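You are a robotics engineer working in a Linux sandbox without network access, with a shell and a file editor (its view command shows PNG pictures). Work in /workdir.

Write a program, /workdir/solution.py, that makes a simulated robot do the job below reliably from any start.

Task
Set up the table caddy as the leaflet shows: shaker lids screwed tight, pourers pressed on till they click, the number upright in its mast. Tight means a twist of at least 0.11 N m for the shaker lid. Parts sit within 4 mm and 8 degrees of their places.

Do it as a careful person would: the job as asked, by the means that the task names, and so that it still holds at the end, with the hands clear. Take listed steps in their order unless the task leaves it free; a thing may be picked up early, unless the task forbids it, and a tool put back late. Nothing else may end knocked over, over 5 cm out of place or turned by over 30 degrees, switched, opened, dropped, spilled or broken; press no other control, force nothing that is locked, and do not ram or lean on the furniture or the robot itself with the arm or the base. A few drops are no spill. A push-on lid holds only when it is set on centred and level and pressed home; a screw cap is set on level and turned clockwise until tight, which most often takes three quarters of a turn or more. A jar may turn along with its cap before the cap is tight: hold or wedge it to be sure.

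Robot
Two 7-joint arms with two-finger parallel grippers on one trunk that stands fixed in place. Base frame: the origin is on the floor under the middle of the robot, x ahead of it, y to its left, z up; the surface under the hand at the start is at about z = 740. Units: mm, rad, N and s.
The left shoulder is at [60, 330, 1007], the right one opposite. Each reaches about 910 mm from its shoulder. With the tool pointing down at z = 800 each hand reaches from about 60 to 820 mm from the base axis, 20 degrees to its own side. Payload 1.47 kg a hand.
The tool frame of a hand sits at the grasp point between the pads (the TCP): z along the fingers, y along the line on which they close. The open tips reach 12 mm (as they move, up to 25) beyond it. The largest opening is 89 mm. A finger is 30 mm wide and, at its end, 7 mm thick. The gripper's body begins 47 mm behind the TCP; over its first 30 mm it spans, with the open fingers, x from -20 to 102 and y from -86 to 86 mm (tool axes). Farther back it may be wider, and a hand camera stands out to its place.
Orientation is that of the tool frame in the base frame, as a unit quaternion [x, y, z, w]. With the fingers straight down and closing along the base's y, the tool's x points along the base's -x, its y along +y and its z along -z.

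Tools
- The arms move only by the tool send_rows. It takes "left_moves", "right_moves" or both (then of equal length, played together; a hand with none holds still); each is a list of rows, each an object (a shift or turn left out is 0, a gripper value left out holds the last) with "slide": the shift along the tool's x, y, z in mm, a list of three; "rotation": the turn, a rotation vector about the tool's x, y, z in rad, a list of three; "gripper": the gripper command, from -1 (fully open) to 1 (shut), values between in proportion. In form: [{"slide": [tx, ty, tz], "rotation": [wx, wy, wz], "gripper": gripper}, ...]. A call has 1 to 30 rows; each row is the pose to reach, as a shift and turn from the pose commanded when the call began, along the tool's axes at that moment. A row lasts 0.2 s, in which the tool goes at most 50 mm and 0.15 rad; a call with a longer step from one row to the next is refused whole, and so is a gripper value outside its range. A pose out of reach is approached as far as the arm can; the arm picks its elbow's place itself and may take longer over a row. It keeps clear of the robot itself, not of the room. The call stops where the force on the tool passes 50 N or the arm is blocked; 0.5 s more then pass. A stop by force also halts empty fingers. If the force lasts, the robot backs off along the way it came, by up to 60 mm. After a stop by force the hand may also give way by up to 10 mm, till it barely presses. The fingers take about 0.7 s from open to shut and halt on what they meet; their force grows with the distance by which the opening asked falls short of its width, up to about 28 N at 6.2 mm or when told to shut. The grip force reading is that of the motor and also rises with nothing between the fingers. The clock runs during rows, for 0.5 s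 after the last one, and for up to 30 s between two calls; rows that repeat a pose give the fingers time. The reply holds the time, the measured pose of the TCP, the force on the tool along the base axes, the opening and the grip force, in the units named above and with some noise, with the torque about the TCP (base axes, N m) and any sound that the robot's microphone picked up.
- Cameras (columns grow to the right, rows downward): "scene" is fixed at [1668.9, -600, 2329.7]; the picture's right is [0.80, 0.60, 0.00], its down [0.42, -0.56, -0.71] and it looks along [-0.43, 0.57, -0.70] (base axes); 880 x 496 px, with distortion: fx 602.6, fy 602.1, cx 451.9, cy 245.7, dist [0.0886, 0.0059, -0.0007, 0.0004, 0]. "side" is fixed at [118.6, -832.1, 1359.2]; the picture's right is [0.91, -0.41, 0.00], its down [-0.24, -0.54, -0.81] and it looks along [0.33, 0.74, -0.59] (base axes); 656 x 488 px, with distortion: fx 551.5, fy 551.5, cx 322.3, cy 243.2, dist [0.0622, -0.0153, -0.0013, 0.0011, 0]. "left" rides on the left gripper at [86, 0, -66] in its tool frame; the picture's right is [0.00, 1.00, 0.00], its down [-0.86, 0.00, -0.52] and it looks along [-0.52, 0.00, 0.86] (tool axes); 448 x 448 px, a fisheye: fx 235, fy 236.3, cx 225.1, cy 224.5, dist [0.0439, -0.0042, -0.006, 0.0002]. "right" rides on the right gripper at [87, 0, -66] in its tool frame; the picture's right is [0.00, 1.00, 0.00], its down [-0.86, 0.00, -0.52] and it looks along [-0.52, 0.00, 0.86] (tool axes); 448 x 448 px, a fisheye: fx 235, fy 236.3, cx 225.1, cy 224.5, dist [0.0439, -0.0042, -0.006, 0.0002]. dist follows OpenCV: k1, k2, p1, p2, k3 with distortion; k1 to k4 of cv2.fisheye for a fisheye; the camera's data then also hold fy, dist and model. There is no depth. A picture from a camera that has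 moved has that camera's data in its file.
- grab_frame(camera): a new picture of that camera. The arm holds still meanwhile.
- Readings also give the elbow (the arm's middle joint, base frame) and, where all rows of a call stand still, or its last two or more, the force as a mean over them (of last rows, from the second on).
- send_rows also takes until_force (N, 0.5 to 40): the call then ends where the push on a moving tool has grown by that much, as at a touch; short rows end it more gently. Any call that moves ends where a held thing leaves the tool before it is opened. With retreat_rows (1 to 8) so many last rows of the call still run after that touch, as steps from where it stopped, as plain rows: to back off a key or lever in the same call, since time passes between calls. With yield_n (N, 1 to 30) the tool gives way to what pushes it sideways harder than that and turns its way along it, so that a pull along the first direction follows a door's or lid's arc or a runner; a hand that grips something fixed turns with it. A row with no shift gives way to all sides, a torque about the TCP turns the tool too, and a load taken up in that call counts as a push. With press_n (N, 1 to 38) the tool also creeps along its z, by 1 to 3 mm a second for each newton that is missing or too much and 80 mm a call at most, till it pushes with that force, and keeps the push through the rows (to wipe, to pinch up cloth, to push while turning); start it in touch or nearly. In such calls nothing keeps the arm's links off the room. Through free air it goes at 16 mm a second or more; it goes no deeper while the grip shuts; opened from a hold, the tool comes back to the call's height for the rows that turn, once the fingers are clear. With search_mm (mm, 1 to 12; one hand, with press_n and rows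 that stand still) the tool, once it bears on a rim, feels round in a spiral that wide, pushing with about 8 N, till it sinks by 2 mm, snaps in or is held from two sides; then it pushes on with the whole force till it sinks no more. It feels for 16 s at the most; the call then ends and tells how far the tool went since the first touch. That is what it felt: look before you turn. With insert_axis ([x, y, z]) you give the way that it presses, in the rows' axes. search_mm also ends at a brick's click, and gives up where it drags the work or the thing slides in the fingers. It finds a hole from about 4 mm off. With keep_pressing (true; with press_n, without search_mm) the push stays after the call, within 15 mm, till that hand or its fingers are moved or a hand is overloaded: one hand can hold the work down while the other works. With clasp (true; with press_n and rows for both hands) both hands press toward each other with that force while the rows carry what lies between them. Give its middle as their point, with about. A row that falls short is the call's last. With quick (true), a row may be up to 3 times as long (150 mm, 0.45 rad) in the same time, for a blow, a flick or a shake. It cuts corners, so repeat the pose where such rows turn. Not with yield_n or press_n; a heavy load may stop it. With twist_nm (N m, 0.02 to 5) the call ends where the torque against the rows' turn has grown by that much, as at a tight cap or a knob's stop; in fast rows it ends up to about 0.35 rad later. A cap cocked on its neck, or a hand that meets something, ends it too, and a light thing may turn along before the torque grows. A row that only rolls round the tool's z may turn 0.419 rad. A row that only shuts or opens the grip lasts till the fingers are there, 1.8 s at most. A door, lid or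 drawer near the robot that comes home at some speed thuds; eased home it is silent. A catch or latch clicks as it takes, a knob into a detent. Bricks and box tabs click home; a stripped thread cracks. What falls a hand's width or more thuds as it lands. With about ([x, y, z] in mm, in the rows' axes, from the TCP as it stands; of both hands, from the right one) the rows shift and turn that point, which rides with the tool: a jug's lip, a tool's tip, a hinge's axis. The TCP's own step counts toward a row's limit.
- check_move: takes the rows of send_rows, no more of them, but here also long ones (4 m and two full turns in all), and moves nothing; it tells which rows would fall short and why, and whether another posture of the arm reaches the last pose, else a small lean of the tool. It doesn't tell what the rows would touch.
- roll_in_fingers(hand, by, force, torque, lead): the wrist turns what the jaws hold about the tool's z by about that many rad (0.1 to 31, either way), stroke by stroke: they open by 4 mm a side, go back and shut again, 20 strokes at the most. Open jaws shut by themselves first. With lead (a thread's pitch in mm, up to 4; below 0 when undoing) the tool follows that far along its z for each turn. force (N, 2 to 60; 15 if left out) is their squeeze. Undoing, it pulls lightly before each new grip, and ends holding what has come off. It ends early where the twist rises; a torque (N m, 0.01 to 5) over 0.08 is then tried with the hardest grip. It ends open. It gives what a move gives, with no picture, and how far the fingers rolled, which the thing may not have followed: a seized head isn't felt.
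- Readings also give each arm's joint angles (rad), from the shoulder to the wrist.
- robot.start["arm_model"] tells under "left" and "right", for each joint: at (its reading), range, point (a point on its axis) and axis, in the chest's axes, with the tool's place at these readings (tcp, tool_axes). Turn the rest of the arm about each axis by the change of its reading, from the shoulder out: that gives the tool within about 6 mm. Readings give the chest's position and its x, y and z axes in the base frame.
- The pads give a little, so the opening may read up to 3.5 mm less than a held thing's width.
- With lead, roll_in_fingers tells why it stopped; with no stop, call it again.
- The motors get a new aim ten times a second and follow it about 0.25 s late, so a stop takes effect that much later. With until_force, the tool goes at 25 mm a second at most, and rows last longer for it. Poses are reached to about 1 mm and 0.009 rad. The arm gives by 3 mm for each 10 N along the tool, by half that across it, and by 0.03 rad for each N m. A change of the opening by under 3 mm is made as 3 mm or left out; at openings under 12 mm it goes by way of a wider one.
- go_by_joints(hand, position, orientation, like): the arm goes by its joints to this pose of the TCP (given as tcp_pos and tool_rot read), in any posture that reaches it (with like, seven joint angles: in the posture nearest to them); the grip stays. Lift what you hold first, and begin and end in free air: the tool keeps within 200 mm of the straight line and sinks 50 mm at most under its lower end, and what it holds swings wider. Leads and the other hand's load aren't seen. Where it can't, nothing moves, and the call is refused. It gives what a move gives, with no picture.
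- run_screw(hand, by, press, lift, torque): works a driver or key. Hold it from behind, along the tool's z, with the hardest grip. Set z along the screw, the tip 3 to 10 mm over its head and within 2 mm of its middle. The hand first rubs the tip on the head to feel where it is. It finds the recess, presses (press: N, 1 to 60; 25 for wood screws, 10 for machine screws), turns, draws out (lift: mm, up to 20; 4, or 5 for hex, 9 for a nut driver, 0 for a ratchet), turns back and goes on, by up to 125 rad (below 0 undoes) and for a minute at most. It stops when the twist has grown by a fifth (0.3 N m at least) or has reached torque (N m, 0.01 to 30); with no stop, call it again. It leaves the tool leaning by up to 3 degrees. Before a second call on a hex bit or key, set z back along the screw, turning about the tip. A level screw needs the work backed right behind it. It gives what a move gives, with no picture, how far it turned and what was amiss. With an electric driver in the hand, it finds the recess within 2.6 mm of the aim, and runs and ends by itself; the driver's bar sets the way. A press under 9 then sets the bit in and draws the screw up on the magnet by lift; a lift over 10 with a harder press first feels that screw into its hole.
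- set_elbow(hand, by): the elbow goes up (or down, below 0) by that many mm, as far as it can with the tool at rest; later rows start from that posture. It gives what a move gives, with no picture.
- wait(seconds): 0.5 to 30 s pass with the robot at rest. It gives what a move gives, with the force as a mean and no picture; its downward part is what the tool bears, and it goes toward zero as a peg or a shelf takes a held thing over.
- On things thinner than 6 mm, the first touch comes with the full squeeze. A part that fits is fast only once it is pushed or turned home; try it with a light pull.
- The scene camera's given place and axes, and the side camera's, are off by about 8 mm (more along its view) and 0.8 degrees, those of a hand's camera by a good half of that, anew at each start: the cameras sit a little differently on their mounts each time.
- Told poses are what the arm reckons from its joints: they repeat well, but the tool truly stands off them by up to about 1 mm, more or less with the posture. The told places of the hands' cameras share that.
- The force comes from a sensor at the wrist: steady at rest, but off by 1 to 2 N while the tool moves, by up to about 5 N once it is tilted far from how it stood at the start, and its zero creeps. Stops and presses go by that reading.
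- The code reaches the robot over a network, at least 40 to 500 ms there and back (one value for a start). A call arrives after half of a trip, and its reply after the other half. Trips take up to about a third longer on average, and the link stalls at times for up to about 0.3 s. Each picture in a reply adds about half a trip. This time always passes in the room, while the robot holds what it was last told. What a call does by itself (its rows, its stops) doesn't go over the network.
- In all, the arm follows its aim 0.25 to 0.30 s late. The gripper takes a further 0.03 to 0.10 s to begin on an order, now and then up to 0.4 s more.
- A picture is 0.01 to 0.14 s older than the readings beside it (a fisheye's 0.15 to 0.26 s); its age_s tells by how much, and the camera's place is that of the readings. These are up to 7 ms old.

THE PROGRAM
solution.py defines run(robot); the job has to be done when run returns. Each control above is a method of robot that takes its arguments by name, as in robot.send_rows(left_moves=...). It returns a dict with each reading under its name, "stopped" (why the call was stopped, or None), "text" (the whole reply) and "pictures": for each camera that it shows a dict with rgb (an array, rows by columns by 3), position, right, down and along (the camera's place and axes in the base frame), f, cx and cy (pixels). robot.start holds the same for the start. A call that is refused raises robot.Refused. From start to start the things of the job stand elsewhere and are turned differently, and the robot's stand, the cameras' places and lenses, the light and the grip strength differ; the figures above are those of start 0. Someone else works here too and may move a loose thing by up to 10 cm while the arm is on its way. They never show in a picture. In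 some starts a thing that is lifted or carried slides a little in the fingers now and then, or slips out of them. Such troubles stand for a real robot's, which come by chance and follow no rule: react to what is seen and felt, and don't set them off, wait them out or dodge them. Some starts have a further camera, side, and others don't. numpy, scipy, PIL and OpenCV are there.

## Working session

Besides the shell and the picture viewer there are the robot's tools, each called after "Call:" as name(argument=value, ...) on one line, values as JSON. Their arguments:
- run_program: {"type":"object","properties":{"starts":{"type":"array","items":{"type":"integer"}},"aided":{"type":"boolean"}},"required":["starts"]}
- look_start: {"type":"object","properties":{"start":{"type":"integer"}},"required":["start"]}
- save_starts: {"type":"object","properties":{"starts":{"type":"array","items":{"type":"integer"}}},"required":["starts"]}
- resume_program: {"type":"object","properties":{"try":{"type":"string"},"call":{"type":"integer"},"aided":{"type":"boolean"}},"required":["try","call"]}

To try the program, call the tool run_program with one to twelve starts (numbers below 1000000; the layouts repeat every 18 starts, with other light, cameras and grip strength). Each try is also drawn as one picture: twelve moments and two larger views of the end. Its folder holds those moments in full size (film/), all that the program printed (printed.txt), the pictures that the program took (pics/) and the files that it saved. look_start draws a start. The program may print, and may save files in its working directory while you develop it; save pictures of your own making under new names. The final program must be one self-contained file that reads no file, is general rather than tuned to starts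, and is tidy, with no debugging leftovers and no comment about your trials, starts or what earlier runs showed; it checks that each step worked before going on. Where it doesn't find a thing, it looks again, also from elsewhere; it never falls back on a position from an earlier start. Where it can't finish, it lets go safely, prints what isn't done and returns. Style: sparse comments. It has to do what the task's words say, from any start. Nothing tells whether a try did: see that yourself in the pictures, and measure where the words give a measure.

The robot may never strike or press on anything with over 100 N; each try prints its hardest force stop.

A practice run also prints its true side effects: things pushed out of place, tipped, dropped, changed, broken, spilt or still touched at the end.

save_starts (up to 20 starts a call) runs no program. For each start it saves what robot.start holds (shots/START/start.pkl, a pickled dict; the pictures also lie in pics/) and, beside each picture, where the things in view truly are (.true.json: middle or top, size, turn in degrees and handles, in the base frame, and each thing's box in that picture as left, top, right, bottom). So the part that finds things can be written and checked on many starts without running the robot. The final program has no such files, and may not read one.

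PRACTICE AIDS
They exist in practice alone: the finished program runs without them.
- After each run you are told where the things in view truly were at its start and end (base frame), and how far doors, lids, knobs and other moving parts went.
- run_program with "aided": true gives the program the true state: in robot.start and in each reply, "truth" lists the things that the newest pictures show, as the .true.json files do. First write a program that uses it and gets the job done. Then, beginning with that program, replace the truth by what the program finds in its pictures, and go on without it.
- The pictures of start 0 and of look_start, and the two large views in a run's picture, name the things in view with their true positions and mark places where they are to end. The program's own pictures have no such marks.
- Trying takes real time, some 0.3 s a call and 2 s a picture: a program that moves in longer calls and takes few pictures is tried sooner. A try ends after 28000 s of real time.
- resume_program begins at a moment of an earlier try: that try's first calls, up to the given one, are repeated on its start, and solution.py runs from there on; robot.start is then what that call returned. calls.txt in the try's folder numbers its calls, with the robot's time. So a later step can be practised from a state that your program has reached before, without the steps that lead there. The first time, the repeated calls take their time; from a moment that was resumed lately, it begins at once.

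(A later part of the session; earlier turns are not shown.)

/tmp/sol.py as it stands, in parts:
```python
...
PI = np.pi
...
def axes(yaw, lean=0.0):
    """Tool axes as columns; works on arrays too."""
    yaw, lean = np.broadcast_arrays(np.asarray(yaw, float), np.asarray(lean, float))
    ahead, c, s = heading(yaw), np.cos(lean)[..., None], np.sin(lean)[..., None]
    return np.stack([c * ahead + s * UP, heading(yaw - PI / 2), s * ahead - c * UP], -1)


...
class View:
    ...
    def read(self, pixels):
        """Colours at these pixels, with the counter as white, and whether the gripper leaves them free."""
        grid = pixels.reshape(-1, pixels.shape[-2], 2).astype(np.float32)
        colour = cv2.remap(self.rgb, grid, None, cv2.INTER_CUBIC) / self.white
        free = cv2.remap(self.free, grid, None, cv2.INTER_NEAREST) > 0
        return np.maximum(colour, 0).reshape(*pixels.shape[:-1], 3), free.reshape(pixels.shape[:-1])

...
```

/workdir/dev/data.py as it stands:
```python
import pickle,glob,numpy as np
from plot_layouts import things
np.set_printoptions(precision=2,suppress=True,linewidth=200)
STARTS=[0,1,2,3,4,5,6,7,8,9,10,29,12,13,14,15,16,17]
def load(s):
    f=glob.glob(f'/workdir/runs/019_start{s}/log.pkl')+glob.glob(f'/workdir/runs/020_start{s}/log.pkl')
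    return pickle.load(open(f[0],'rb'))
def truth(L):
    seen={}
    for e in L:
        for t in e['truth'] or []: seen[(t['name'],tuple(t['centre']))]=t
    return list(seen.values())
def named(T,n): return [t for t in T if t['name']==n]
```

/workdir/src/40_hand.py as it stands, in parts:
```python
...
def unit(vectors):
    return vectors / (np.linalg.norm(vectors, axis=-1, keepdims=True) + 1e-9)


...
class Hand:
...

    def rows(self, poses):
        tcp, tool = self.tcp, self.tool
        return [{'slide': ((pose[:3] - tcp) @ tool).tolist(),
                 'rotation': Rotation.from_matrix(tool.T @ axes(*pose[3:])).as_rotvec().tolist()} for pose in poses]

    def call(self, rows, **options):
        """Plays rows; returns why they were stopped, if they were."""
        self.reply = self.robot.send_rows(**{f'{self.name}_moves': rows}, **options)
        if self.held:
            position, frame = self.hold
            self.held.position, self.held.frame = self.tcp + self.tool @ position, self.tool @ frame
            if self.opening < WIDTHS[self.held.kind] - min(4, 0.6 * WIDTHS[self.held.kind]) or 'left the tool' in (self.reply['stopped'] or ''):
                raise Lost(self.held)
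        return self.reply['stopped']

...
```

```bash
cd /workdir && cat src/50_scene.py src/60_plan.py src/70_moves.py
```

```text
# ---------------------------------------------------------------- what stands where

COUNTER = ((190, -700), (980, 480))
SURE = {'caddy': 0.5, 'holder': 0.33, 'shaker': 0.36, 'cruet': 0.36, 'lid': 0.4, 'pourer': 0.42, 'mast': 0.36, 'card': 0.36}


class Scene:
    def __init__(self):
        self.things = []
        self.counter = None

    def __getitem__(self, name):
        return next(thing for thing in self.things if thing.name == name)

    def add(self, name, kind, found, base=None):
        self.things.append(Thing(name, kind, found.position, found.frame, base))
        return self.things[-1]

    def loose(self, kind):
        return [thing for thing in self.things if thing.kind == kind and thing.base is None]

    def on(self, base):
        return [thing for thing in self.things if thing.base is base]

    def but(self, *these):
        return [thing for thing in self.things if thing not in these]

    def shift(self, thing, position, frame):
        """Moves a thing along with all that rests in it."""
        turn = frame @ thing.frame.T
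        for other in self.on(thing):
            self.shift(other, position + turn @ (other.position - thing.position), turn @ other.frame)
        thing.position, thing.frame = position, frame

    def taken(self, *but):
        def test(points):
            low = points * [1, 1, 0] + (TABLE + 10) * UP
            return np.min([thing.distance(low) for thing in self.but(*but)], 0) < 8
        return test

    def hidden(self, thing):
        """A test for the points of a thing that others cover in a picture."""
        def test(points, view):
            rays = points[:, None] + unit(view.eye - points)[:, None] * np.arange(8, 190, 4.0)[:, None]
            covered = np.zeros(len(points), bool)
            for other in self.but(thing):
                if other.distance(rays[::6, ::4]).min() < 30:
                    covered |= (other.distance(rays) < 1.5).any(1)
            return covered
        return test

    def track(self, thing, views, span, yaw=0.0):
        """Fits a thing near where it is taken to be; span gives the shifts and turns allowed, in level axes with this yaw."""
        ways, basis = np.flatnonzero(span), spin(yaw)
        pivot = thing.point(z=GRIP_HEIGHT.get(thing.kind, 0))

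        def pose(values):
            six = np.zeros(6)
            six[ways] = values
            turn = Rotation.from_rotvec(basis @ six[3:]).as_matrix()
            return pivot + basis @ six[:3] + turn @ (thing.position - pivot), turn @ thing.frame

        span = (np.array(span) * [1, 1, 1, DEG, DEG, DEG])[ways]
        if thing.kind == 'lid' and ways[-1] == 5:
            return fit_lid(views, pose, np.zeros(len(ways) - 1), span[:-1], self.hidden(thing))
        return fit(views, SHAPES[thing.kind], pose, np.zeros(len(ways)), span, self.hidden(thing))

    def measure(self, thing, views, reach=12):
        turn = {'shaker': 0, 'cruet': 0, 'caddy': 4, 'holder': 4, 'pourer': 12}.get(thing.kind, 6)
        found = self.track(thing, views, (reach, reach, 0, 0, 0, turn))
        if found.score < SURE[thing.kind] or found.seen < 0.15:
            raise Lost(thing)
        self.shift(thing, found.position, found.frame)

    def sight(self, thing, view):
        """Where a thing appears in this very picture; its height is left free so that the camera's errors drop out."""
        self.measure(thing, [view], 12 if thing.kind == 'caddy' else 5)
        found = self.track(thing, [view], (1.5, 1.5, 2, 0.5, 0.5, 0.5) if thing.kind == 'caddy' else (1.5, 1.5, 2, 0, 0, 0))
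        return replace(thing, position=found.position, frame=found.frame)

    def measure_held(self, hand, view):
        thing, yaw = hand.held, hand.pose[3]
        for span in [(0, 1.5, 8, 0, 0, 0)] if thing.kind == 'card' else [(5, 0, 10, 0, 6, 0), (1.5, 2, 1.5, 0, 2, 0)]:
            found = self.track(thing, [view], span, yaw)
            thing.position, thing.frame = found.position, found.frame
        if found.score < SURE[thing.kind] - 0.08:
            raise Trouble(f'the {thing.name} is not seen well in the hand')
        hand.hold = (thing.position - hand.tcp) @ hand.tool, hand.tool.T @ thing.frame

    def take_stock(self, views, caddy):
        """Enters all things of the job; returns the names of those not found."""
        self.things = []
        self.add('caddy', 'caddy', fit(views, caddy_shape, standing(TABLE), caddy, (6, 6, 3 * DEG)))
        self.add('leaflet', 'leaflet', find_leaflet(views, ((480, -400), (1000, 450))))
        holder = self.add('holder', 'holder', find_holder(views, COUNTER, True))
        missing = []
        for kind, offset in ('mast', -45), ('card', 40):
            place = holder.point(x=offset)
            found = fit(nearest_views(views, place + 60 * UP, 4), SHAPES[kind], standing(HOLDER_FLOOR), [*place[:2], holder.yaw],
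                        (5, 5, 4 * DEG), self.hidden(None))
            self.add(kind, kind, found, holder)
            missing += [kind] * int(found.score < 0.3)
        for kind, names in ('shaker', SHAKERS), ('cruet', CRUETS), ('lid', ['lid'] * 3), ('pourer', ['pourer'] * 2):
            names = list(names)
            for name, found in find_loose(views, COUNTER, kind, self.taken()):
                if name in names and found.score > 0.33:
                    names.remove(name)
                    self.add(name, kind, found)
            missing += names
        return missing

    def free_spots(self, thing, near):
        """Places between the things as they first stood, and so on the counter: roomy ones, spread out, near a point."""
        spots = np.array([(x, y, TABLE) for x in range(250, 800, 35) for y in range(-500, 300, 35)
                          if cv2.pointPolygonTest(self.counter, (x, y), True) > 10], float)
        room = np.min([other.distance(spots + 12 * UP) for other in self.but(thing)], 0)
        chosen = []
        for index in np.argsort(np.linalg.norm(spots - near, axis=1) / 8 - np.minimum(room, 100)):
            if room[index] > 42 and len(chosen) < 12 and all(np.linalg.norm(spots[index] - spot) > 60 for spot in chosen):
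                chosen.append(spots[index])
        return chosen


# ---------------------------------------------------------------- choosing hand and grasp

YAWS = np.arange(-180, 180, 10) * DEG
JAWS = {'shaker': 66, 'cruet': 60, 'lid': 64, 'pourer': 50, 'mast': 36, 'card': 28}
HOVER = {'shaker': 55, 'cruet': 70, 'lid': 45, 'pourer': 50, 'mast': 45, 'card': 45}


@dataclass
class Goal:
    """Where a thing is to go: the place of its foot in a base's axes (or on the counter), and how it may be turned."""
    foot: np.ndarray
    base: object = None
    turns: tuple = ()
    up: np.ndarray = field(default_factory=UP.copy)
    rise: float = 15.0
    back: float = 0.0
    sweep: int = 0

    @property
    def place(self):
        return self.base.point(*self.foot) if self.base else self.foot

    def yaws(self, hold):
        """The hand's yaws that give the thing one of its turns."""
        if not self.turns:
            return YAWS
        way = axes(0.0, self.lean(hold)) @ hold[1][:, 0 if self.up[2] > 0.7 else 2]
        return np.array(self.turns) + (self.base.yaw if self.base else 0) - np.arctan2(way[1], way[0])

    def lean(self, hold):
        up = hold[1] @ self.up
        return np.arctan2(up[0], -up[2])

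    def pose(self, hold, yaw):
        yaw, lean = np.broadcast_arrays(yaw, self.lean(hold))
        return np.concatenate([self.place - axes(yaw, lean) @ hold[0], yaw[..., None], lean[..., None]], -1)

    def lookout(self, pose):
        """From where the hand sees both its load and the goal."""
        return np.concatenate([pose[..., :3] + (self.rise + self.back / 2) * UP - self.back * heading(pose[..., 3]), pose[..., 3:]], -1)


def grasp(thing, yaw, lean):
    """The tool's pose for gripping a thing; for low things the fingers' lower corners just clear the counter."""
    point = thing.point(z=GRIP_HEIGHT[thing.kind])
    across, along = 0.0, {'shaker': 4, 'cruet': 4, 'mast': 9, 'card': 13}.get(thing.kind)
    if along is None:
        across = -7 * np.clip(lean / (25 * DEG), -1, 1)
        room = point[2] - TABLE - 1.5 - (15 - abs(across)) * abs(np.sin(lean))
        along = fingertip(WIDTHS[thing.kind]) - room / np.cos(lean)
    yaw, lean = np.broadcast_arrays(yaw, lean)
    return np.concatenate([point - axes(yaw, lean) @ [across, 0, along], yaw[..., None], lean[..., None]], -1)


def hold_of(thing, pose):
    tool = axes(*pose[3:])
    return (thing.position - pose[:3]) @ tool, tool.T @ thing.frame


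def crowding(gaps):
    return np.where(gaps[..., :-1].min(-1) > 2.5, 8 * np.exp(-np.maximum(gaps[..., :-1], 0) / 6).sum(-1), np.inf)


def pick_costs(hand, poses, kind, things):
    levels = poses[:, None] + np.outer([0, 25, HOVER[kind] + 25], [0, 0, 1, 0, 0])
    return (hand.strain(levels).max(1) + crowding(hand.gaps(levels, things, JAWS[kind])).max(1)
            + np.abs(poses[:, 4]) * (1 if kind == 'pourer' else 3))


def set_costs(hand, kind, hold, goal, things):
    """Cost of each of the goal's yaws; with a sweep, of turning on clockwise from it by so many steps."""
    poses = goal.pose(hold, goal.yaws(hold))
    levels = np.stack([poses, raised(poses, 25), raised(poses, goal.rise + 25), goal.lookout(poses)], 1)
    others = [thing for thing in things if thing is not goal.base or thing.kind in ('caddy', 'holder')]
    costs = hand.strain(levels).max(1) + crowding(hand.gaps(levels, others, WIDTHS[kind] + 13)).max(1)
    if goal.sweep:
        rolls = hand.posture(poses)[2]
        costs = np.where(np.abs(rolls - np.roll(rolls, goal.sweep)) < PI, np.max([np.roll(costs, k) for k in range(goal.sweep + 1)], 0), np.inf)
    return costs


def grasp_ways(thing, standing_up):
    """Leans and yaws at which a thing may be gripped."""
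    leans = np.array([0, 8, 16, 24, 32, -8, -16]) * DEG
    if not thing.upright and standing_up:
        return [(lean * DEG, np.array([thing.yaw + PI])) for lean in (48, 55, 62)]
    if thing.upright and thing.kind not in ('mast', 'card'):
        return [(lean, YAWS) for lean in leans]
    return [(lean, np.array([thing.yaw + turn])) for lean in np.r_[leans, -24 * DEG] for turn in (0, PI)]


@dataclass
class Move:
    cost: float
    thing: Thing
    hand: Hand
    yaw: float
    lean: float
    set_yaw: float


def moves(hands, thing, goal, things):
    """All ways of taking a thing to a goal with one grasp, the best first."""
    found = []
    for hand in hands:
        for lean, yaws in grasp_ways(thing, goal.up[2] > 0.7):
            poses = grasp(thing, yaws, lean)
            picks = pick_costs(hand, poses, thing.kind, things)
            if np.isfinite(picks).any():
                hold = hold_of(thing, poses[0])
                ends = goal.yaws(hold)
                costs = picks[:, None] + set_costs(hand, thing.kind, hold, goal, things) + 0.2 * np.abs(wrap(yaws[:, None] - ends))
                for pick in np.argsort(costs.min(1))[:9:4]:
                    found.append(Move(costs[pick].min(), thing, hand, yaws[pick], lean, ends[costs[pick].argmin()]))
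    return sorted((move for move in found if np.isfinite(move.cost)), key=lambda move: move.cost)


# ---------------------------------------------------------------- looking, fetching and bringing

class Worker:
    def __init__(self, robot):
        self.hands = [Hand(robot, 'left'), Hand(robot, 'right')]
        self.scene = Scene()

    def obstacles(self, hand, *but):
        other = self.hands[hand is self.hands[0]]
        return self.scene.but(hand.held, *but) + [Thing('hand', 'hand', other.tcp, np.eye(3))]

    def go(self, hand, pose):
        hand.travel(np.array(pose, float), self.obstacles(hand))

    def park(self, hand):
        rest = np.array([310, 450 * hand.side, 1050, 50 * DEG * hand.side, 0])
        if np.linalg.norm(hand.tcp - rest[:3]) > 30:
            self.go(hand, rest)

    def use(self, hand):
        self.park(self.hands[hand is self.hands[0]])

    def survey(self):
        """Looks over the counter with both hands, calibrates their cameras on the caddy and finds all things."""
        left = self.hands[0]
        self.use(left)
        left.grip(OPEN)
        self.go(left, (520, 0, 1060, 0, 10 * DEG))
        caddy = find_caddy([left.look()], COUNTER)
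        x, y = np.clip(caddy[:2], (430, -100), (640, 100))
        views = []
        for hand in self.hands:
            self.use(hand)
            hand.grip(OPEN)
            side, out, seen = hand.side, 40 - 40 * hand.side, []
            for ahead, aside, z, yaw, lean in ((-70, y * side, 985, 0, 10), (-40, 60, 1030, -30, 15), (-40, 130 + out, 1000, -100, 10),
                                               (-30, 250 + out, 1030, 0, 20), (-40, 220 + out, 1000, 80, 10), (-80, 280 + out, 1010, 135, 0)):
                self.go(hand, (x + ahead, aside * side, z, yaw * side * DEG, lean * DEG))
                seen.append(hand.look())
            hand.tint = np.median(unit(np.vstack([view.counter_colours() for view in seen])), 0)
            for view in seen:
                view.balance(hand.tint)
            hand.mount, caddy, misfits = calibrate(seen, caddy)
            views += seen
        missing = self.scene.take_stock(views, caddy)
        if missing:
            raise Trouble('not found: ' + ', '.join(missing))
        places = [thing.position[:2] for thing in self.scene.but(self.scene['leaflet'])]
        self.scene.counter = cv2.convexHull(np.float32(places))

    def works(self, move, goal):
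        """Whether the arm has a way for the whole of a move."""
        hand, thing = move.hand, move.thing
        pick = grasp(thing, move.yaw, move.lean)
        hover, hold = raised(pick, HOVER[thing.kind]), hold_of(thing, pick)
        end = goal.pose(hold, move.set_yaw)
        there = hand.routes(hand.pose, hover, self.obstacles(hand), JAWS[thing.kind], None, 22, hand.roll)
        on = hand.routes(hover, goal.lookout(end), self.obstacles(hand, thing), WIDTHS[thing.kind], load_balls(thing.kind, hold), 14)
        return bool(there and on) and hand.can_follow(sparse(there[0]) + [pick] + sparse(on[0]) + [end])

    def choose(self, things, goal, limit=np.inf):
        found = [move for thing in things for move in moves(self.hands, thing, goal, self.scene.but(thing)) if move.cost < limit]
        for move in sorted(found, key=lambda move: move.cost)[:12]:
            self.use(move.hand)
            if self.works(move, goal):
                return move
        return None

    def stopovers(self, thing, goal):
        """Places on the counter from which a thing can be taken to its goal, as goals, the best first."""
        spots = self.scene.free_spots(thing, goal.place)
        options = []
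        for spot in spots:
            for yaw in [thing.yaw] if thing.upright else np.arange(0, 360, 40) * DEG:
                turn = spin(yaw - thing.yaw)
                grip = thing.point(z=GRIP_HEIGHT[thing.kind])
                there = replace(thing, position=spot + turn @ (thing.position - [*grip[:2], TABLE]), frame=turn @ thing.frame)
                onward = moves(self.hands, there, goal, self.scene.but(thing))
                if onward:
                    stop = Goal(there.position, turns=() if thing.upright else (yaw,), up=thing.frame[2])
                    options.append((onward[0].cost + np.linalg.norm(spot[:2] - grip[:2]) / 200, stop))
        return [stop for _, stop in sorted(options, key=lambda option: option[0])]

    def fetch(self, things, goal):
        """Picks up one of these things so that it can go to the goal, laying it elsewhere first if need be."""
        move = self.choose(things, goal, 7)
        for thing in [] if move else things:
            if thing.kind not in ('mast', 'card'):
                for stop in self.stopovers(thing, goal)[:8]:
                    first = self.choose([thing], stop, 9)
                    if first:
                        self.take(first)
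                        self.put_down(first.hand, stop, first.set_yaw)
                        move = self.choose([thing], goal)
                        break
            if move:
                break
        move = move or self.choose(things, goal)
        if not move:
            raise Trouble(f'no grasp takes the {things[0].name} to its place')
        self.take(move)
        return move

    def take(self, move):
        hand, thing, kind = move.hand, move.thing, move.thing.kind
        offset = 0.0 if thing.upright and kind not in ('mast', 'card') else 1.0
        yaw = move.yaw - offset * thing.yaw

        def pose():
            return grasp(thing, yaw + offset * thing.yaw, move.lean)

        hand.grip(JAWS[kind])
        self.go(hand, raised(pose(), HOVER[kind]))
        view = hand.look()
        if thing.base:
            self.scene.measure(thing.base, [view])
        self.scene.measure(thing, [view], 4 if thing.base else 12)
        hand.move(raised(pose(), HOVER[kind] - 12))
        if hand.line_to(pose(), 5, until_force=8) and hand.tcp[2] > pose()[2] + 2.5:
            hand.move(raised(hand.pose, HOVER[kind]))
            raise Lost(thing)
        self.scene.measure(thing, [hand.look()], 5)
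        hand.call([{'gripper': 1}])
        if not -3.8 < hand.opening - WIDTHS[kind] < 2 or hand.opening < 1:
            hand.grip(JAWS[kind])
            hand.move(raised(hand.pose, HOVER[kind]))
            raise Lost(thing)
        position, frame = hold_of(thing, hand.pose)
        grip = position + GRIP_HEIGHT[kind] * frame[:, 2]
        if kind in ('mast', 'card') or not thing.upright:
            axis = frame[:, 0 if thing.upright else 2]
            frame = Rotation.align_vectors([axis * [1, 0, 1]], [axis])[0].as_matrix() @ frame
        hand.held, hand.hold, thing.base = thing, (grip * [1, 0, 1] - GRIP_HEIGHT[kind] * frame[:, 2], frame), None
        hand.move(raised(hand.pose, 28), 12)

    def bring(self, hand, goal, yaw):
        """Carries the held thing to just above its goal; returns the goal as it was seen and the tool's pose at it."""
        kind = hand.held.kind
        for _ in range(4):
            yaws = goal.yaws(hand.hold)
            costs = set_costs(hand, kind, hand.hold, goal, self.obstacles(hand)) + np.abs(wrap(yaws - yaw))
            if not np.isfinite(costs).any():
                raise Trouble(f'the {hand.held.name} cannot be set down as it is held')
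            yaw = yaws[costs.argmin()]
            planned = goal.pose(hand.hold, yaw)
            self.go(hand, goal.lookout(planned))
            view = hand.look()
            self.scene.measure_held(hand, view)
            seen = goal
            if goal.base:
                if goal.base.base:
                    self.scene.measure(goal.base.base, [view])
                seen = replace(goal, base=self.scene.sight(goal.base, view))
            yaws = seen.yaws(hand.hold)
            pose = seen.pose(hand.hold, yaws[np.abs(wrap(yaws - yaw)).argmin()])
            if np.linalg.norm(pose[:3] - planned[:3]) < 8:
                hand.move(raised(pose, goal.rise), 15)
                return seen, pose
        raise Trouble(f'the place for the {hand.held.name} does not keep still')

    def let_go(self, hand, base):
        thing, hand.held = hand.held, None
        thing.base = base
        hand.grip(WIDTHS[thing.kind] + 14)
        hand.move(raised(hand.pose, HOVER[thing.kind]), 15)
        return thing

    def put_down(self, hand, goal, yaw):
        _, pose = self.bring(hand, goal, yaw)
        hand.line_to(raised(pose, -4), 2, until_force=3)
        thing = self.let_go(hand, None)
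        grip = thing.point(z=GRIP_HEIGHT[thing.kind])
        thing.position, thing.frame = (standing(TABLE) if thing.upright else lying)([*grip[:2], thing.yaw])
        self.scene.measure(thing, [hand.look()])
```

```bash
cd /workdir && cat src/80_job.py dev/trace.py dev/build.py dev/h.py
```

```text
# ---------------------------------------------------------------- the steps of the leaflet

PITCH = 4.0
TIGHT = 0.17


class Job(Worker):
    def settle(self, hand, pose, within=0.35):
        """Gets the hand exactly over a place; it always comes from the same side, since the joints stick."""
        for _ in range(4):
            if np.linalg.norm(hand.tcp[:2] - pose[:2]) < within:
                break
            hand.follow([pose + [3, 3, 3, 0, 0]] * 2 + [pose + [1, 1, 1.5, 0, 0], pose])

    def sink(self, hand, pose, force, by=3.0, step=2.5):
        """Lowers the held thing till it bears; returns how far above the pose it then is."""
        hand.line_to(raised(pose, -by), step, until_force=force)
        return hand.tcp[2] - pose[2]

    def feel_in(self, hand, pose):
        """Lowers the held thing into a hole, feeling round for it if it lands on the rim."""
        if self.sink(hand, pose, 4) > 4:
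            hand.call([{}] * 3, press_n=6, search_mm=4, insert_axis=(-UP @ hand.tool).tolist())
        return hand.tcp[2] - pose[2] < 4

    def confirm(self, hand, goal, turn=0):
        """Lets go and checks in a picture that the thing sits in its place."""
        thing = self.let_go(hand, goal.base)
        view = hand.look()
        self.scene.measure(self.scene['caddy'], [view], 6)
        thing.position, thing.frame = goal.place, spin(thing.yaw)
        found = self.scene.track(thing, [view], (5, 5, 4, 0, 0, turn))
        self.scene.shift(thing, found.position * [1, 1, 0] + goal.place * UP, found.frame)
        if found.score < SURE[thing.kind] - 0.06 or np.linalg.norm(found.position - goal.place) > 4:
            raise Trouble(f'the {thing.name} does not sit in its place')

    def insert(self, thing, goal):
        move = self.fetch([thing], goal)
        hand = move.hand
        for _ in range(3):
            _, pose = self.bring(hand, goal, move.set_yaw)
            self.settle(hand, raised(pose, goal.rise), 0.6)
            if self.feel_in(hand, pose):
                return self.confirm(hand, goal)
            hand.move(raised(hand.pose, 15), 8)
        raise Trouble(f'the {thing.name} does not go in')

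    def seat_jar(self, name):
        self.insert(self.scene[name], Goal((*WELLS[name], 8), self.scene['caddy'], rise=36))

    def seat_mast(self):
        self.insert(self.scene['mast'], Goal((*SOCKET, 8), self.scene['caddy'], turns=(0, PI), rise=36))

    def screw_lid(self, name):
        goal = Goal((0, 0, 62), self.scene[name], rise=22, back=40, sweep=6)
        move = self.fetch(self.scene.loose('lid'), goal)
        hand = move.hand
        for _ in range(3):
            seen, pose = self.bring(hand, goal, move.set_yaw)
            self.settle(hand, raised(pose, goal.rise), 0.6)
            if 2 < self.sink(hand, pose, 4, 0, 1.5) < 9.5:
                self.tighten(hand, seen)
                return self.confirm(hand, goal)
            hand.move(raised(hand.pose, 15), 8)
        raise Trouble('the lid does not sit on the neck')

    def stroke_range(self, hand, goal):
        """The yaws between which the hand can turn about the lid, clockwise."""
        costs = set_costs(hand, 'lid', hand.hold, replace(goal, sweep=0, back=0, rise=0), self.obstacles(hand, self.scene[goal.base.name]))
        here = int(np.abs(wrap(YAWS - hand.pose[3])).argmin())
        costs, rolls = np.roll(costs, -here), np.roll(hand.posture(goal.pose(hand.hold, YAWS))[2], -here)
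        fine = costs <= costs[np.arange(-goal.sweep, 1)].max() + 0.8
        ahead, behind = (int(np.argmin(np.r_[[fine[k * way] and abs(rolls[k * way] - rolls[0]) < 2.6 for k in range(1, 13)], False])) for way in (-1, 1))
        ahead = max(ahead, 4)
        yaw = hand.pose[3]
        return yaw + min(behind, 14 - ahead) * 10 * DEG, yaw - ahead * 10 * DEG

    def tighten(self, hand, goal):
        """Turns the lid stroke by stroke, pressing the jar down so that it holds, till the twist says tight."""
        lid, hold = hand.held, hand.hold
        first, last = self.stroke_range(hand, goal)
        yaw, turned, height = hand.near([0, 0, 0, last + 1, 0])[3], 0.0, lid.position[2] - goal.place[2]
        for _ in range(24):
            extra = np.clip((turned - 3.4 * PI) / (0.6 * PI), 0, 2)
            angles = np.linspace(0, last - yaw, int((yaw - last) / 0.1) + 2)[1:]
            start = goal.pose(hold, yaw)
            shift = np.r_[hand.tcp - start[:3], 0, 0]
            down = (-UP @ hand.tool).tolist()
            hand.call([{}] * 4, press_n=8 + 2 * min(extra, 1), insert_axis=down, keep_pressing=True)
            shift[2] = hand.tcp[2] - start[2]
            rows = hand.rows([raised(goal.pose(hold, yaw + angle) + shift, max(PITCH * angle / (2 * PI), -height)) for angle in angles])
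            stopped = hand.call(rows, press_n=8 + 2 * min(extra, 1), insert_axis=down, twist_nm=TIGHT)
            done = wrap(yaw - hand.pose[3] - 1) + 1
            turned, height, yaw = turned + done, max(height - PITCH * done / (2 * PI), 0), yaw - done
            if stopped and turned > 1.5 * PI:
                return
            hand.held = None
            hand.grip(WIDTHS['lid'] + 13)
            hand.follow([raised(goal.pose(hold, angle), height) for angle in np.linspace(yaw, first, int((first - yaw) / 0.13) + 2)[1:]])
            yaw = first
            hand.call([{'gripper': 1}])
            hand.held = lid
        raise Trouble('the lid does not get tight')

    def press_pourer(self, name):
        goal = Goal((0, 0, 94), self.scene[name], rise=30)
        move = self.fetch(self.scene.loose('pourer'), goal)
        hand = move.hand
        for _ in range(3):
            _, pose = self.bring(hand, goal, move.set_yaw)
            self.settle(hand, raised(pose, goal.rise), 0.6)
            if self.sink(hand, pose, 4, 2, 1.5) < 6:
                hand.line_to(raised(hand.pose, -20), 0.75, until_force=38)
                if 'heard' in hand.reply:
                    return self.confirm(hand, goal)
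            hand.move(raised(hand.pose, 20), 8)
        raise Trouble('the pourer does not click')

    def slot_card(self):
        goal = Goal((0, 0, 128), self.scene['mast'], turns=(0, PI), rise=32)
        move = self.fetch([self.scene['card']], goal)
        hand = move.hand
        for _ in range(3):
            seen, pose = self.bring(hand, goal, move.set_yaw)
            if self.enter_slot(hand, seen, pose) and self.sink(hand, pose, 4, 3, 1.0) < 3:
                return self.confirm(hand, goal, 4)
            hand.move(raised(hand.pose, 22), 8)
        raise Trouble('the card does not go into the slot')

    def enter_slot(self, hand, goal, pose):
        """Dips one corner of the card into the slot, slides it to the slot's end and swings the card upright."""
        way = 1 if hand.strain(pose + [0, 0, 20, 0, 10 * DEG]) < hand.strain(pose + [0, 0, 20, 0, -10 * DEG]) else -1
        along, across = heading(pose[3]) * way, heading(pose[3] + PI / 2)
        corner = (goal.place - 30 * along - pose[:3]) @ axes(*pose[3:])

        def tipped(tilt, inset, depth, aside):
            lean = pose[4] + way * tilt * DEG
            place = goal.place + (inset - 30) * along + aside * across + (13 - depth) * UP
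            return np.r_[place - axes(pose[3], lean) @ corner, pose[3], lean]

        for aside in 0, 0.8, -0.8, 1.6, -1.6:
            hand.move(tipped(10, 8, -5, aside), 10)
            self.settle(hand, tipped(10, 8, -5, aside))
            if self.sink(hand, tipped(10, 8, 5, aside), 2, 0, 0.8) < 2:
                hand.follow(between(tipped(10, 8, 5, aside), tipped(6, -1.5, 5, aside), 1.5)
                            + between(tipped(6, -1.5, 5, aside), tipped(0, -1.5, 5, aside), 0.7), until_force=4)
                return abs(hand.pose[4] - pose[4]) < 1.5 * DEG
        return False

    def steps(self):
        return ([(f'{name} shaker in its well', self.seat_jar, name) for name in SHAKERS]
                + [(f'lid on the {name} shaker', self.screw_lid, name) for name in SHAKERS]
                + [(f'{name} cruet in its well', self.seat_jar, name) for name in CRUETS]
                + [(f'pourer on the {name} cruet', self.press_pourer, name) for name in CRUETS]
                + [('mast in its socket', self.seat_mast), ('number in the mast', self.slot_card)])

    def work(self):
        self.survey()
        for _, step, *names in self.steps():
            step(*names)
        for hand in self.hands:
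            self.park(hand)


def run(robot):
    Job(robot).work()
import pickle as _pk, time as _time, traceback as _tb, copy as _cp
np.set_printoptions(precision=1,suppress=True,linewidth=200)
_LOG=[]; _FITS=[]; _F=open('notes.txt','w'); _S={'truth':None,'calls':0,'clock':0}
def note(*a): print(f"[{_S['calls']} {_S['clock']:.0f}s]",*a,file=_F,flush=True)
class _Proxy:
    def __init__(s,r): s._r=r; s.start=r.start; s.Refused=r.Refused
    def __getattr__(s,n):
        def f(**k):
            try: r=getattr(s._r,n)(**k)
            except s.Refused as e: note('REFUSED',n,str(e)[:200]); raise
            _S['calls']+=1; _S['clock']=r.get('clock',_S['clock'])
            if n=='grab_frame': _S['pic']=r['pictures'][k['camera']]; _S['truth']=r.get('truth')
            elif n=='check_move':
                if 'fall short' in r['text']: note('  check:',r['text'][:260].replace('\n',' '))
            else:
                h='left' if 'left_moves' in k or k.get('hand')=='left' else 'right'; rows=k.get(h+'_moves',[])
                o={a:(np.round(b,2).tolist() if a!='keep_pressing' else b) for a,b in k.items() if not a.endswith('_moves') and a not in('insert_axis','hand')}
                if rows and 'gripper' in rows[0]: o['g']=round(rows[0]['gripper'],2)
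                x={a:b for a,b in r.items() if a=='heard' or 'out of reach' in a or 'went since' in a}
                R=Rotation.from_quat(r[h+'_tool_rot']).as_matrix()
                note('   >',h[0],len(rows),o or '',np.array(r[h+'_tcp_pos']),'%.1f %.1f'%(np.degrees(np.arctan2(R[0,1],-R[1,1])),np.degrees(np.arctan2(R[2,0],-R[2,2]))),'F',r[h+'_ft_force'],'Tz',r[h+'_wrist_torque'][2],'w',r[h+'_grip_width'],'j67',r[h+'_joint angles'][5:],(r['stopped'] or '').split('):')[-1][:60],x or '')
            return r
        return f
def _wrap(cls,name,after=None,before=None):
    f=getattr(cls,name) if cls else globals()[name]
    def g(*a,**k):
        if before: before(*a,**k)
        r=f(*a,**k)
        if after: after(r,*a,**k)
        return r
    setattr(cls,name,g) if cls else globals().__setitem__(name,g)
def _look(v,h):
    v.index=len(_LOG); v.truth=_S['truth']; note('  look',v.index)
    _LOG.append(dict(cam=h.name,tag=_S.get('tag',''),pic=_S['pic'],state={k:x for k,x in h.reply.items() if k not in('pictures','truth','text')},truth=_S['truth'],mount=h.mount.copy(),white=v.white))
_NM={'caddy':'table caddy','holder':'number holder','mast':'number mast','card':'table number card','lid':'shaker lid','herbs':'herb shaker'}
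def _err(thing,pos,fr,T):
    n=_NM.get(thing.name,thing.name if thing.kind=='pourer' else thing.name+' '+thing.kind); c=[t for t in T or [] if t['name']==n]
    if not c or thing.kind=='leaflet': return ''
    mid=pos+fr[:,2]*SOLIDS[thing.kind][-1][4]/2; t=min(c,key=lambda t:np.linalg.norm(mid-t['centre']))
    return f"err {mid-t['centre']} tilt {np.degrees(np.arccos(min(1,fr[2,2]))):.1f}/{t['tilt']}"
def _track(r,sc,thing,views,span,yaw=0.):
    v=views[-1]; _FITS.append(dict(view=v.index,kind=thing.kind,name=thing.name,position=r.position,frame=r.frame,score=r.score,span=span,yaw=yaw,start=(thing.position,thing.frame),things=[(t.name,t.kind,t.position,t.frame) for t in sc.things if t is not thing]))
    note('  fit',len(_FITS)-1,thing.name,'v',v.index,span,'score %.2f seen %.2f'%(r.score,r.seen),'d',(r.position-thing.position)@spin(yaw),_err(thing,r.position,r.frame,v.truth))
_wrap(Hand,'look',_look); _wrap(Scene,'track',_track)
_wrap(None,'calibrate',lambda r,*a:note('calibrate',r[0],r[1],np.round(r[2],2).tolist()))
_wrap(Scene,'take_stock',lambda r,sc,views,c:note('stock',r,[(t.name,t.position.round().tolist()) for t in sc.things]))
_wrap(Worker,'take',None,lambda s,m:note('TAKE',m.thing.name,m.hand.name,'cost %.1f yaw %.0f lean %.0f set %.0f'%(m.cost,*np.degrees([m.yaw,m.lean,m.set_yaw]))))
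_wrap(Worker,'works',lambda r,s,m,g:r or note('  no way',m.thing.name,m.hand.name,'cost %.1f yaw %.0f lean %.0f set %.0f'%(m.cost,*np.degrees([m.yaw,m.lean,m.set_yaw]))))
for _n in('seat_jar','screw_lid','press_pourer','seat_mast','slot_card','put_down','bring','tighten','confirm','enter_slot','refind','recover','stopovers'):
    if hasattr(Job,_n): _wrap(Job,_n,None,lambda s,*a,_n=_n,**k:(note('==',_n,*[x if isinstance(x,str) else getattr(x,'name','') for x in a]),_S.update(tag=_n)))
def _tinit(s,*a): Exception.__init__(s,*a); note('TROUBLE',type(s).__name__,getattr(a[0],'name',a[0]) if a else '')
Trouble.__init__=_tinit
_run=run
def run(robot):
    t=_time.time()
    try: _run(_Proxy(robot))
    except Exception: note(_tb.format_exc()); print('EXC',_tb.format_exc()[-300:])
    finally: note('end real %.0f'%(_time.time()-t)); _pk.dump(_LOG,open('log.pkl','wb')); _pk.dump(_FITS,open('fits.pkl','wb'))
import glob,sys
def source(extra=(),upto='99'):
    return ''.join(open(f).read() for f in sorted(glob.glob('/workdir/src/*.py')) if f.split('/')[-1][:2]<=upto)+''.join('\n'+open(f).read() for f in extra)
if __name__=='__main__':
    open('/workdir/solution.py','w').write(source(sys.argv[1:]))
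import sys,time,pickle,glob
sys.path.insert(0,'/workdir/dev')
from build import source
from data import *
open('/tmp/sol.py','w').write(source()); sys.path.insert(0,'/tmp')
from sol import *
import sol
def mkview(e,mount=None):
    h=e['cam']; s=e['state']
    v=View(e['pic'],np.array(s[h+'_tcp_pos'],float),Rotation.from_quat(s[h+'_tool_rot']).as_matrix(),s[h+'_grip_width'],np.zeros(6) if mount is None else mount[h]); v.hand=h; v.tag=e['tag']; v.truth=e.get('truth')
    return v
def rload(r): return pickle.load(open(glob.glob(f'/workdir/runs/{r}*')[0]+'/log.pkl','rb'))
def whiten(vs):
    for h in('left','right'):
        g=[v for v in vs if v.hand==h]
        if not g: continue
        c=np.vstack([v.counter_colours() for v in g]); tint=np.median(c/c.mean(1,keepdims=True),0)
        for v in g: v.balance(tint)
def mont(ims,cols,name='a',scale=1):
    ims=[np.clip(i,0,255).astype(np.uint8) for i in ims]; ims=[np.dstack([i]*3) if i.ndim==2 else i for i in ims]
    H=max(i.shape[0] for i in ims);W=max(i.shape[1] for i in ims)
    ims=[cv2.copyMakeBorder(np.ascontiguousarray(i),0,H-i.shape[0]+2,0,W-i.shape[1]+2,cv2.BORDER_CONSTANT) for i in ims]
    while len(ims)%cols: ims.append(np.zeros_like(ims[0]))
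    im=np.vstack([np.hstack(ims[i:i+cols]) for i in range(0,len(ims),cols)])
    if scale!=1: im=cv2.resize(im,None,fx=scale,fy=scale,interpolation=cv2.INTER_AREA if scale<1 else cv2.INTER_CUBIC)
    cv2.imwrite(f'/workdir/v/{name}.png',im[...,::-1])
def top(a): return np.ascontiguousarray(a.swapaxes(0,1)[::-1,::-1])
def label(im,t):
    im=np.ascontiguousarray(np.clip(im,0,255).astype(np.uint8)); cv2.putText(im,str(t),(3,12),0,.45,(0,255,255),1); return im
def survey(s):
    M=pickle.load(open('/workdir/dev/mounts.pkl','rb'))[s]; L=load(s); vs=[mkview(e,M) for e in L[2:]]; whiten(vs); return vs,truth(L)
def crop(v,P,size=50,zoom=4,draw=()):
    c=v.project(np.array(P,float)); A=np.array([[zoom,0,size*zoom/2-zoom*c[0]],[0,zoom,size*zoom/2-zoom*c[1]]])
    im=np.clip(cv2.warpAffine(v.rgb/v.white*165,A,(size*zoom,size*zoom),flags=cv2.INTER_CUBIC),0,255).astype(np.uint8)
    for pts,col in draw:
        for u in v.project(pts)@A[:,:2].T+A[:,2]: cv2.circle(im,(int(u[0]*8),int(u[1]*8)),8,col,-1,cv2.LINE_AA,3)
    return im[::-1,::-1]
def gn(views,outline,p,scale,wi=(4,3,2,2,1.5,1.5,1.5,1.5),damp=.3):
    p=np.array(p,float); scale=np.array(scale,float)
    for w in wi:
        J=[];O=[];Wt=[]
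        for v in views:
            e,seen=outline(p,v); t=Trace(v,e,7); o,wt=t.nearest(w); wt=wt*seen
            J.append(np.stack([((v.project(outline(p+d,v)[0][:,0])-t.at)*t.normal).sum(1)*100 for d in np.diag(scale/100)],1)); O.append(o); Wt.append(wt)
        J=np.vstack(J);O=np.hstack(O);Wt=np.hstack(Wt); p+=scale*np.linalg.solve(J.T*Wt@J+damp*np.eye(len(p)),J.T*Wt@O)
    return p,np.sqrt((Wt*O**2).sum()/Wt.sum())
def views0(r,idx):
    M=pickle.load(open('/workdir/dev/mounts_ba.pkl','rb'))[0]; L=rload(r); vs=[mkview(L[i],M) for i in idx]
    for v in vs: v.balance(np.float32([174,148,119.5] if v.hand=='left' else [151,124,100]))
    return vs
def shown(v,o,P,size=130,zoom=3):
    e,seen=o; return crop(v,P,size,zoom,[(e[seen,0],(255,0,255))])
def rg(r,z,n,whole,pos,eye,c=(0,0),F=np.eye(3)):
    a=np.linspace(0,2*PI,n,endpoint=False); e=np.stack([np.array([*c,z])+r*heading(a),heading(a+PI/2)],1); f=facing(e,(eye-pos)@F); return placed(e,pos,F),(f if whole>0 else ~f if whole<0 else f|True)
cat=lambda parts:(np.vstack([a for a,b in parts]),np.hstack([b for a,b in parts]))
def drawn(v,shape,pos,F,size=130,zoom=3,c=None):
    e=placed(shape((v.eye-pos)@F),pos,F); return crop(v,e[:,0].mean(0) if c is None else c,size,zoom,[(e[:,0],(255,0,255))])
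```

```bash
cd /workdir && python3 - <<'E'
import re
p='src/40_hand.py'; s=open(p).read()
old=s[s.index("    def rows(self, poses):"):s.index("    def call(self")]
new='''    def rows(self, poses):
        tcp, tool, rows, last = self.tcp, self.tool, [], np.zeros(3)
        for pose in poses:
            turn = Rotation.from_matrix(tool.T @ axes(*pose[3:])).as_rotvec()
            last = min(turn, turn - 2 * PI * unit(turn), key=lambda vector: np.linalg.norm(vector - last))
            rows.append({'slide': ((pose[:3] - tcp) @ tool).tolist(), 'rotation': last.tolist()})
        return rows

'''
s=s.replace(old,new); open(p,'w').write(s)
E
python3 dev/build.py dev/trace.py
```

```text
(no output)
```

Call:
run_program(starts=[0], aided=true)

```text
start 0: the program ran to its end; ended at 219 s after 96 calls; force stops 0; side effects: tc cheese is still touched; picture: runs/022_start0/film.png
truly, at the start (base frame, mm): table caddy middle [349.0, -108.0, 756.0], turned 173.0 degrees; cheese shaker middle [357.0, 268.0, 777.0], turned 34.0 degrees; chili shaker middle [524.0, 119.0, 777.0], turned 66.0 degrees; herb shaker middle [332.0, 129.0, 777.0], turned -65.0 degrees; oil cruet middle [370.0, 25.0, 793.0], turned 67.0 degrees; vinegar cruet middle [510.0, -9.0, 793.0], turned -47.0 degrees; number mast middle [503.0, -245.0, 815.0], turned -96.0 degrees; table number card middle [494.0, -330.0, 776.0], turned -96.0 degrees; shaker lid middle [322.0, -335.0, 749.0], turned -35.0 degrees; shaker lid middle [577.0, -235.0, 749.0], turned 84.0 degrees; shaker lid middle [410.0, -291.0, 749.0], turned -101.0 degrees; pourer middle [300.0, -265.0, 755.0], turned 7.0 degrees; pourer middle [383.0, -478.0, 755.0], turned 168.0 degrees; caddy leaflet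 middle [692.0, 30.0, 873.0], turned -88.0 degrees; number holder middle [499.0, -290.0, 751.0], turned -96.0 degrees
truly, at the end (base frame, mm): table caddy middle [350.0, -108.0, 756.0], turned 173.0 degrees; cheese shaker middle [431.0, -83.0, 822.0], turned 32.0 degrees; chili shaker middle [524.0, 119.0, 777.0], turned 66.0 degrees; herb shaker middle [332.0, 129.0, 777.0], turned -65.0 degrees; oil cruet middle [370.0, 25.0, 793.0], turned 67.0 degrees; vinegar cruet middle [510.0, -9.0, 793.0], turned -47.0 degrees; number mast middle [503.0, -245.0, 815.0], turned -96.0 degrees; table number card middle [494.0, -330.0, 776.0], turned -96.0 degrees; shaker lid middle [322.0, -335.0, 749.0], turned -35.0 degrees; shaker lid middle [577.0, -235.0, 749.0], turned 84.0 degrees; shaker lid middle [410.0, -291.0, 749.0], turned -101.0 degrees; pourer middle [300.0, -265.0, 755.0], turned 7.0 degrees; pourer middle [383.0, -478.0, 755.0], turned 168.0 degrees; number holder middle [499.0, -290.0, 751.0], turned -96.0 degrees; caddy leaflet middle [692.0, 30.0, 873.0], turned -88.0 degrees; portion collar middle [340.0, 480.0, 746.0], turned -90.0 degrees
EXC scene[name], Goal((*WELLS[name], 8), self.scene['caddy'], rise=36))
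    ~~~~~~~~~~~^^^^^^^^^^^^^^^^^^^^^^^^^^^^^^^^^^^^^^^^^^^^^^^^^^^^^^^^^^^^^^^^^^^^^^^^^
  File "solution.py", line 1242, in insert
    raise Trouble(f'the {thing.name} does not go in')
<run_path>.Trouble: the cheese does not go in
```

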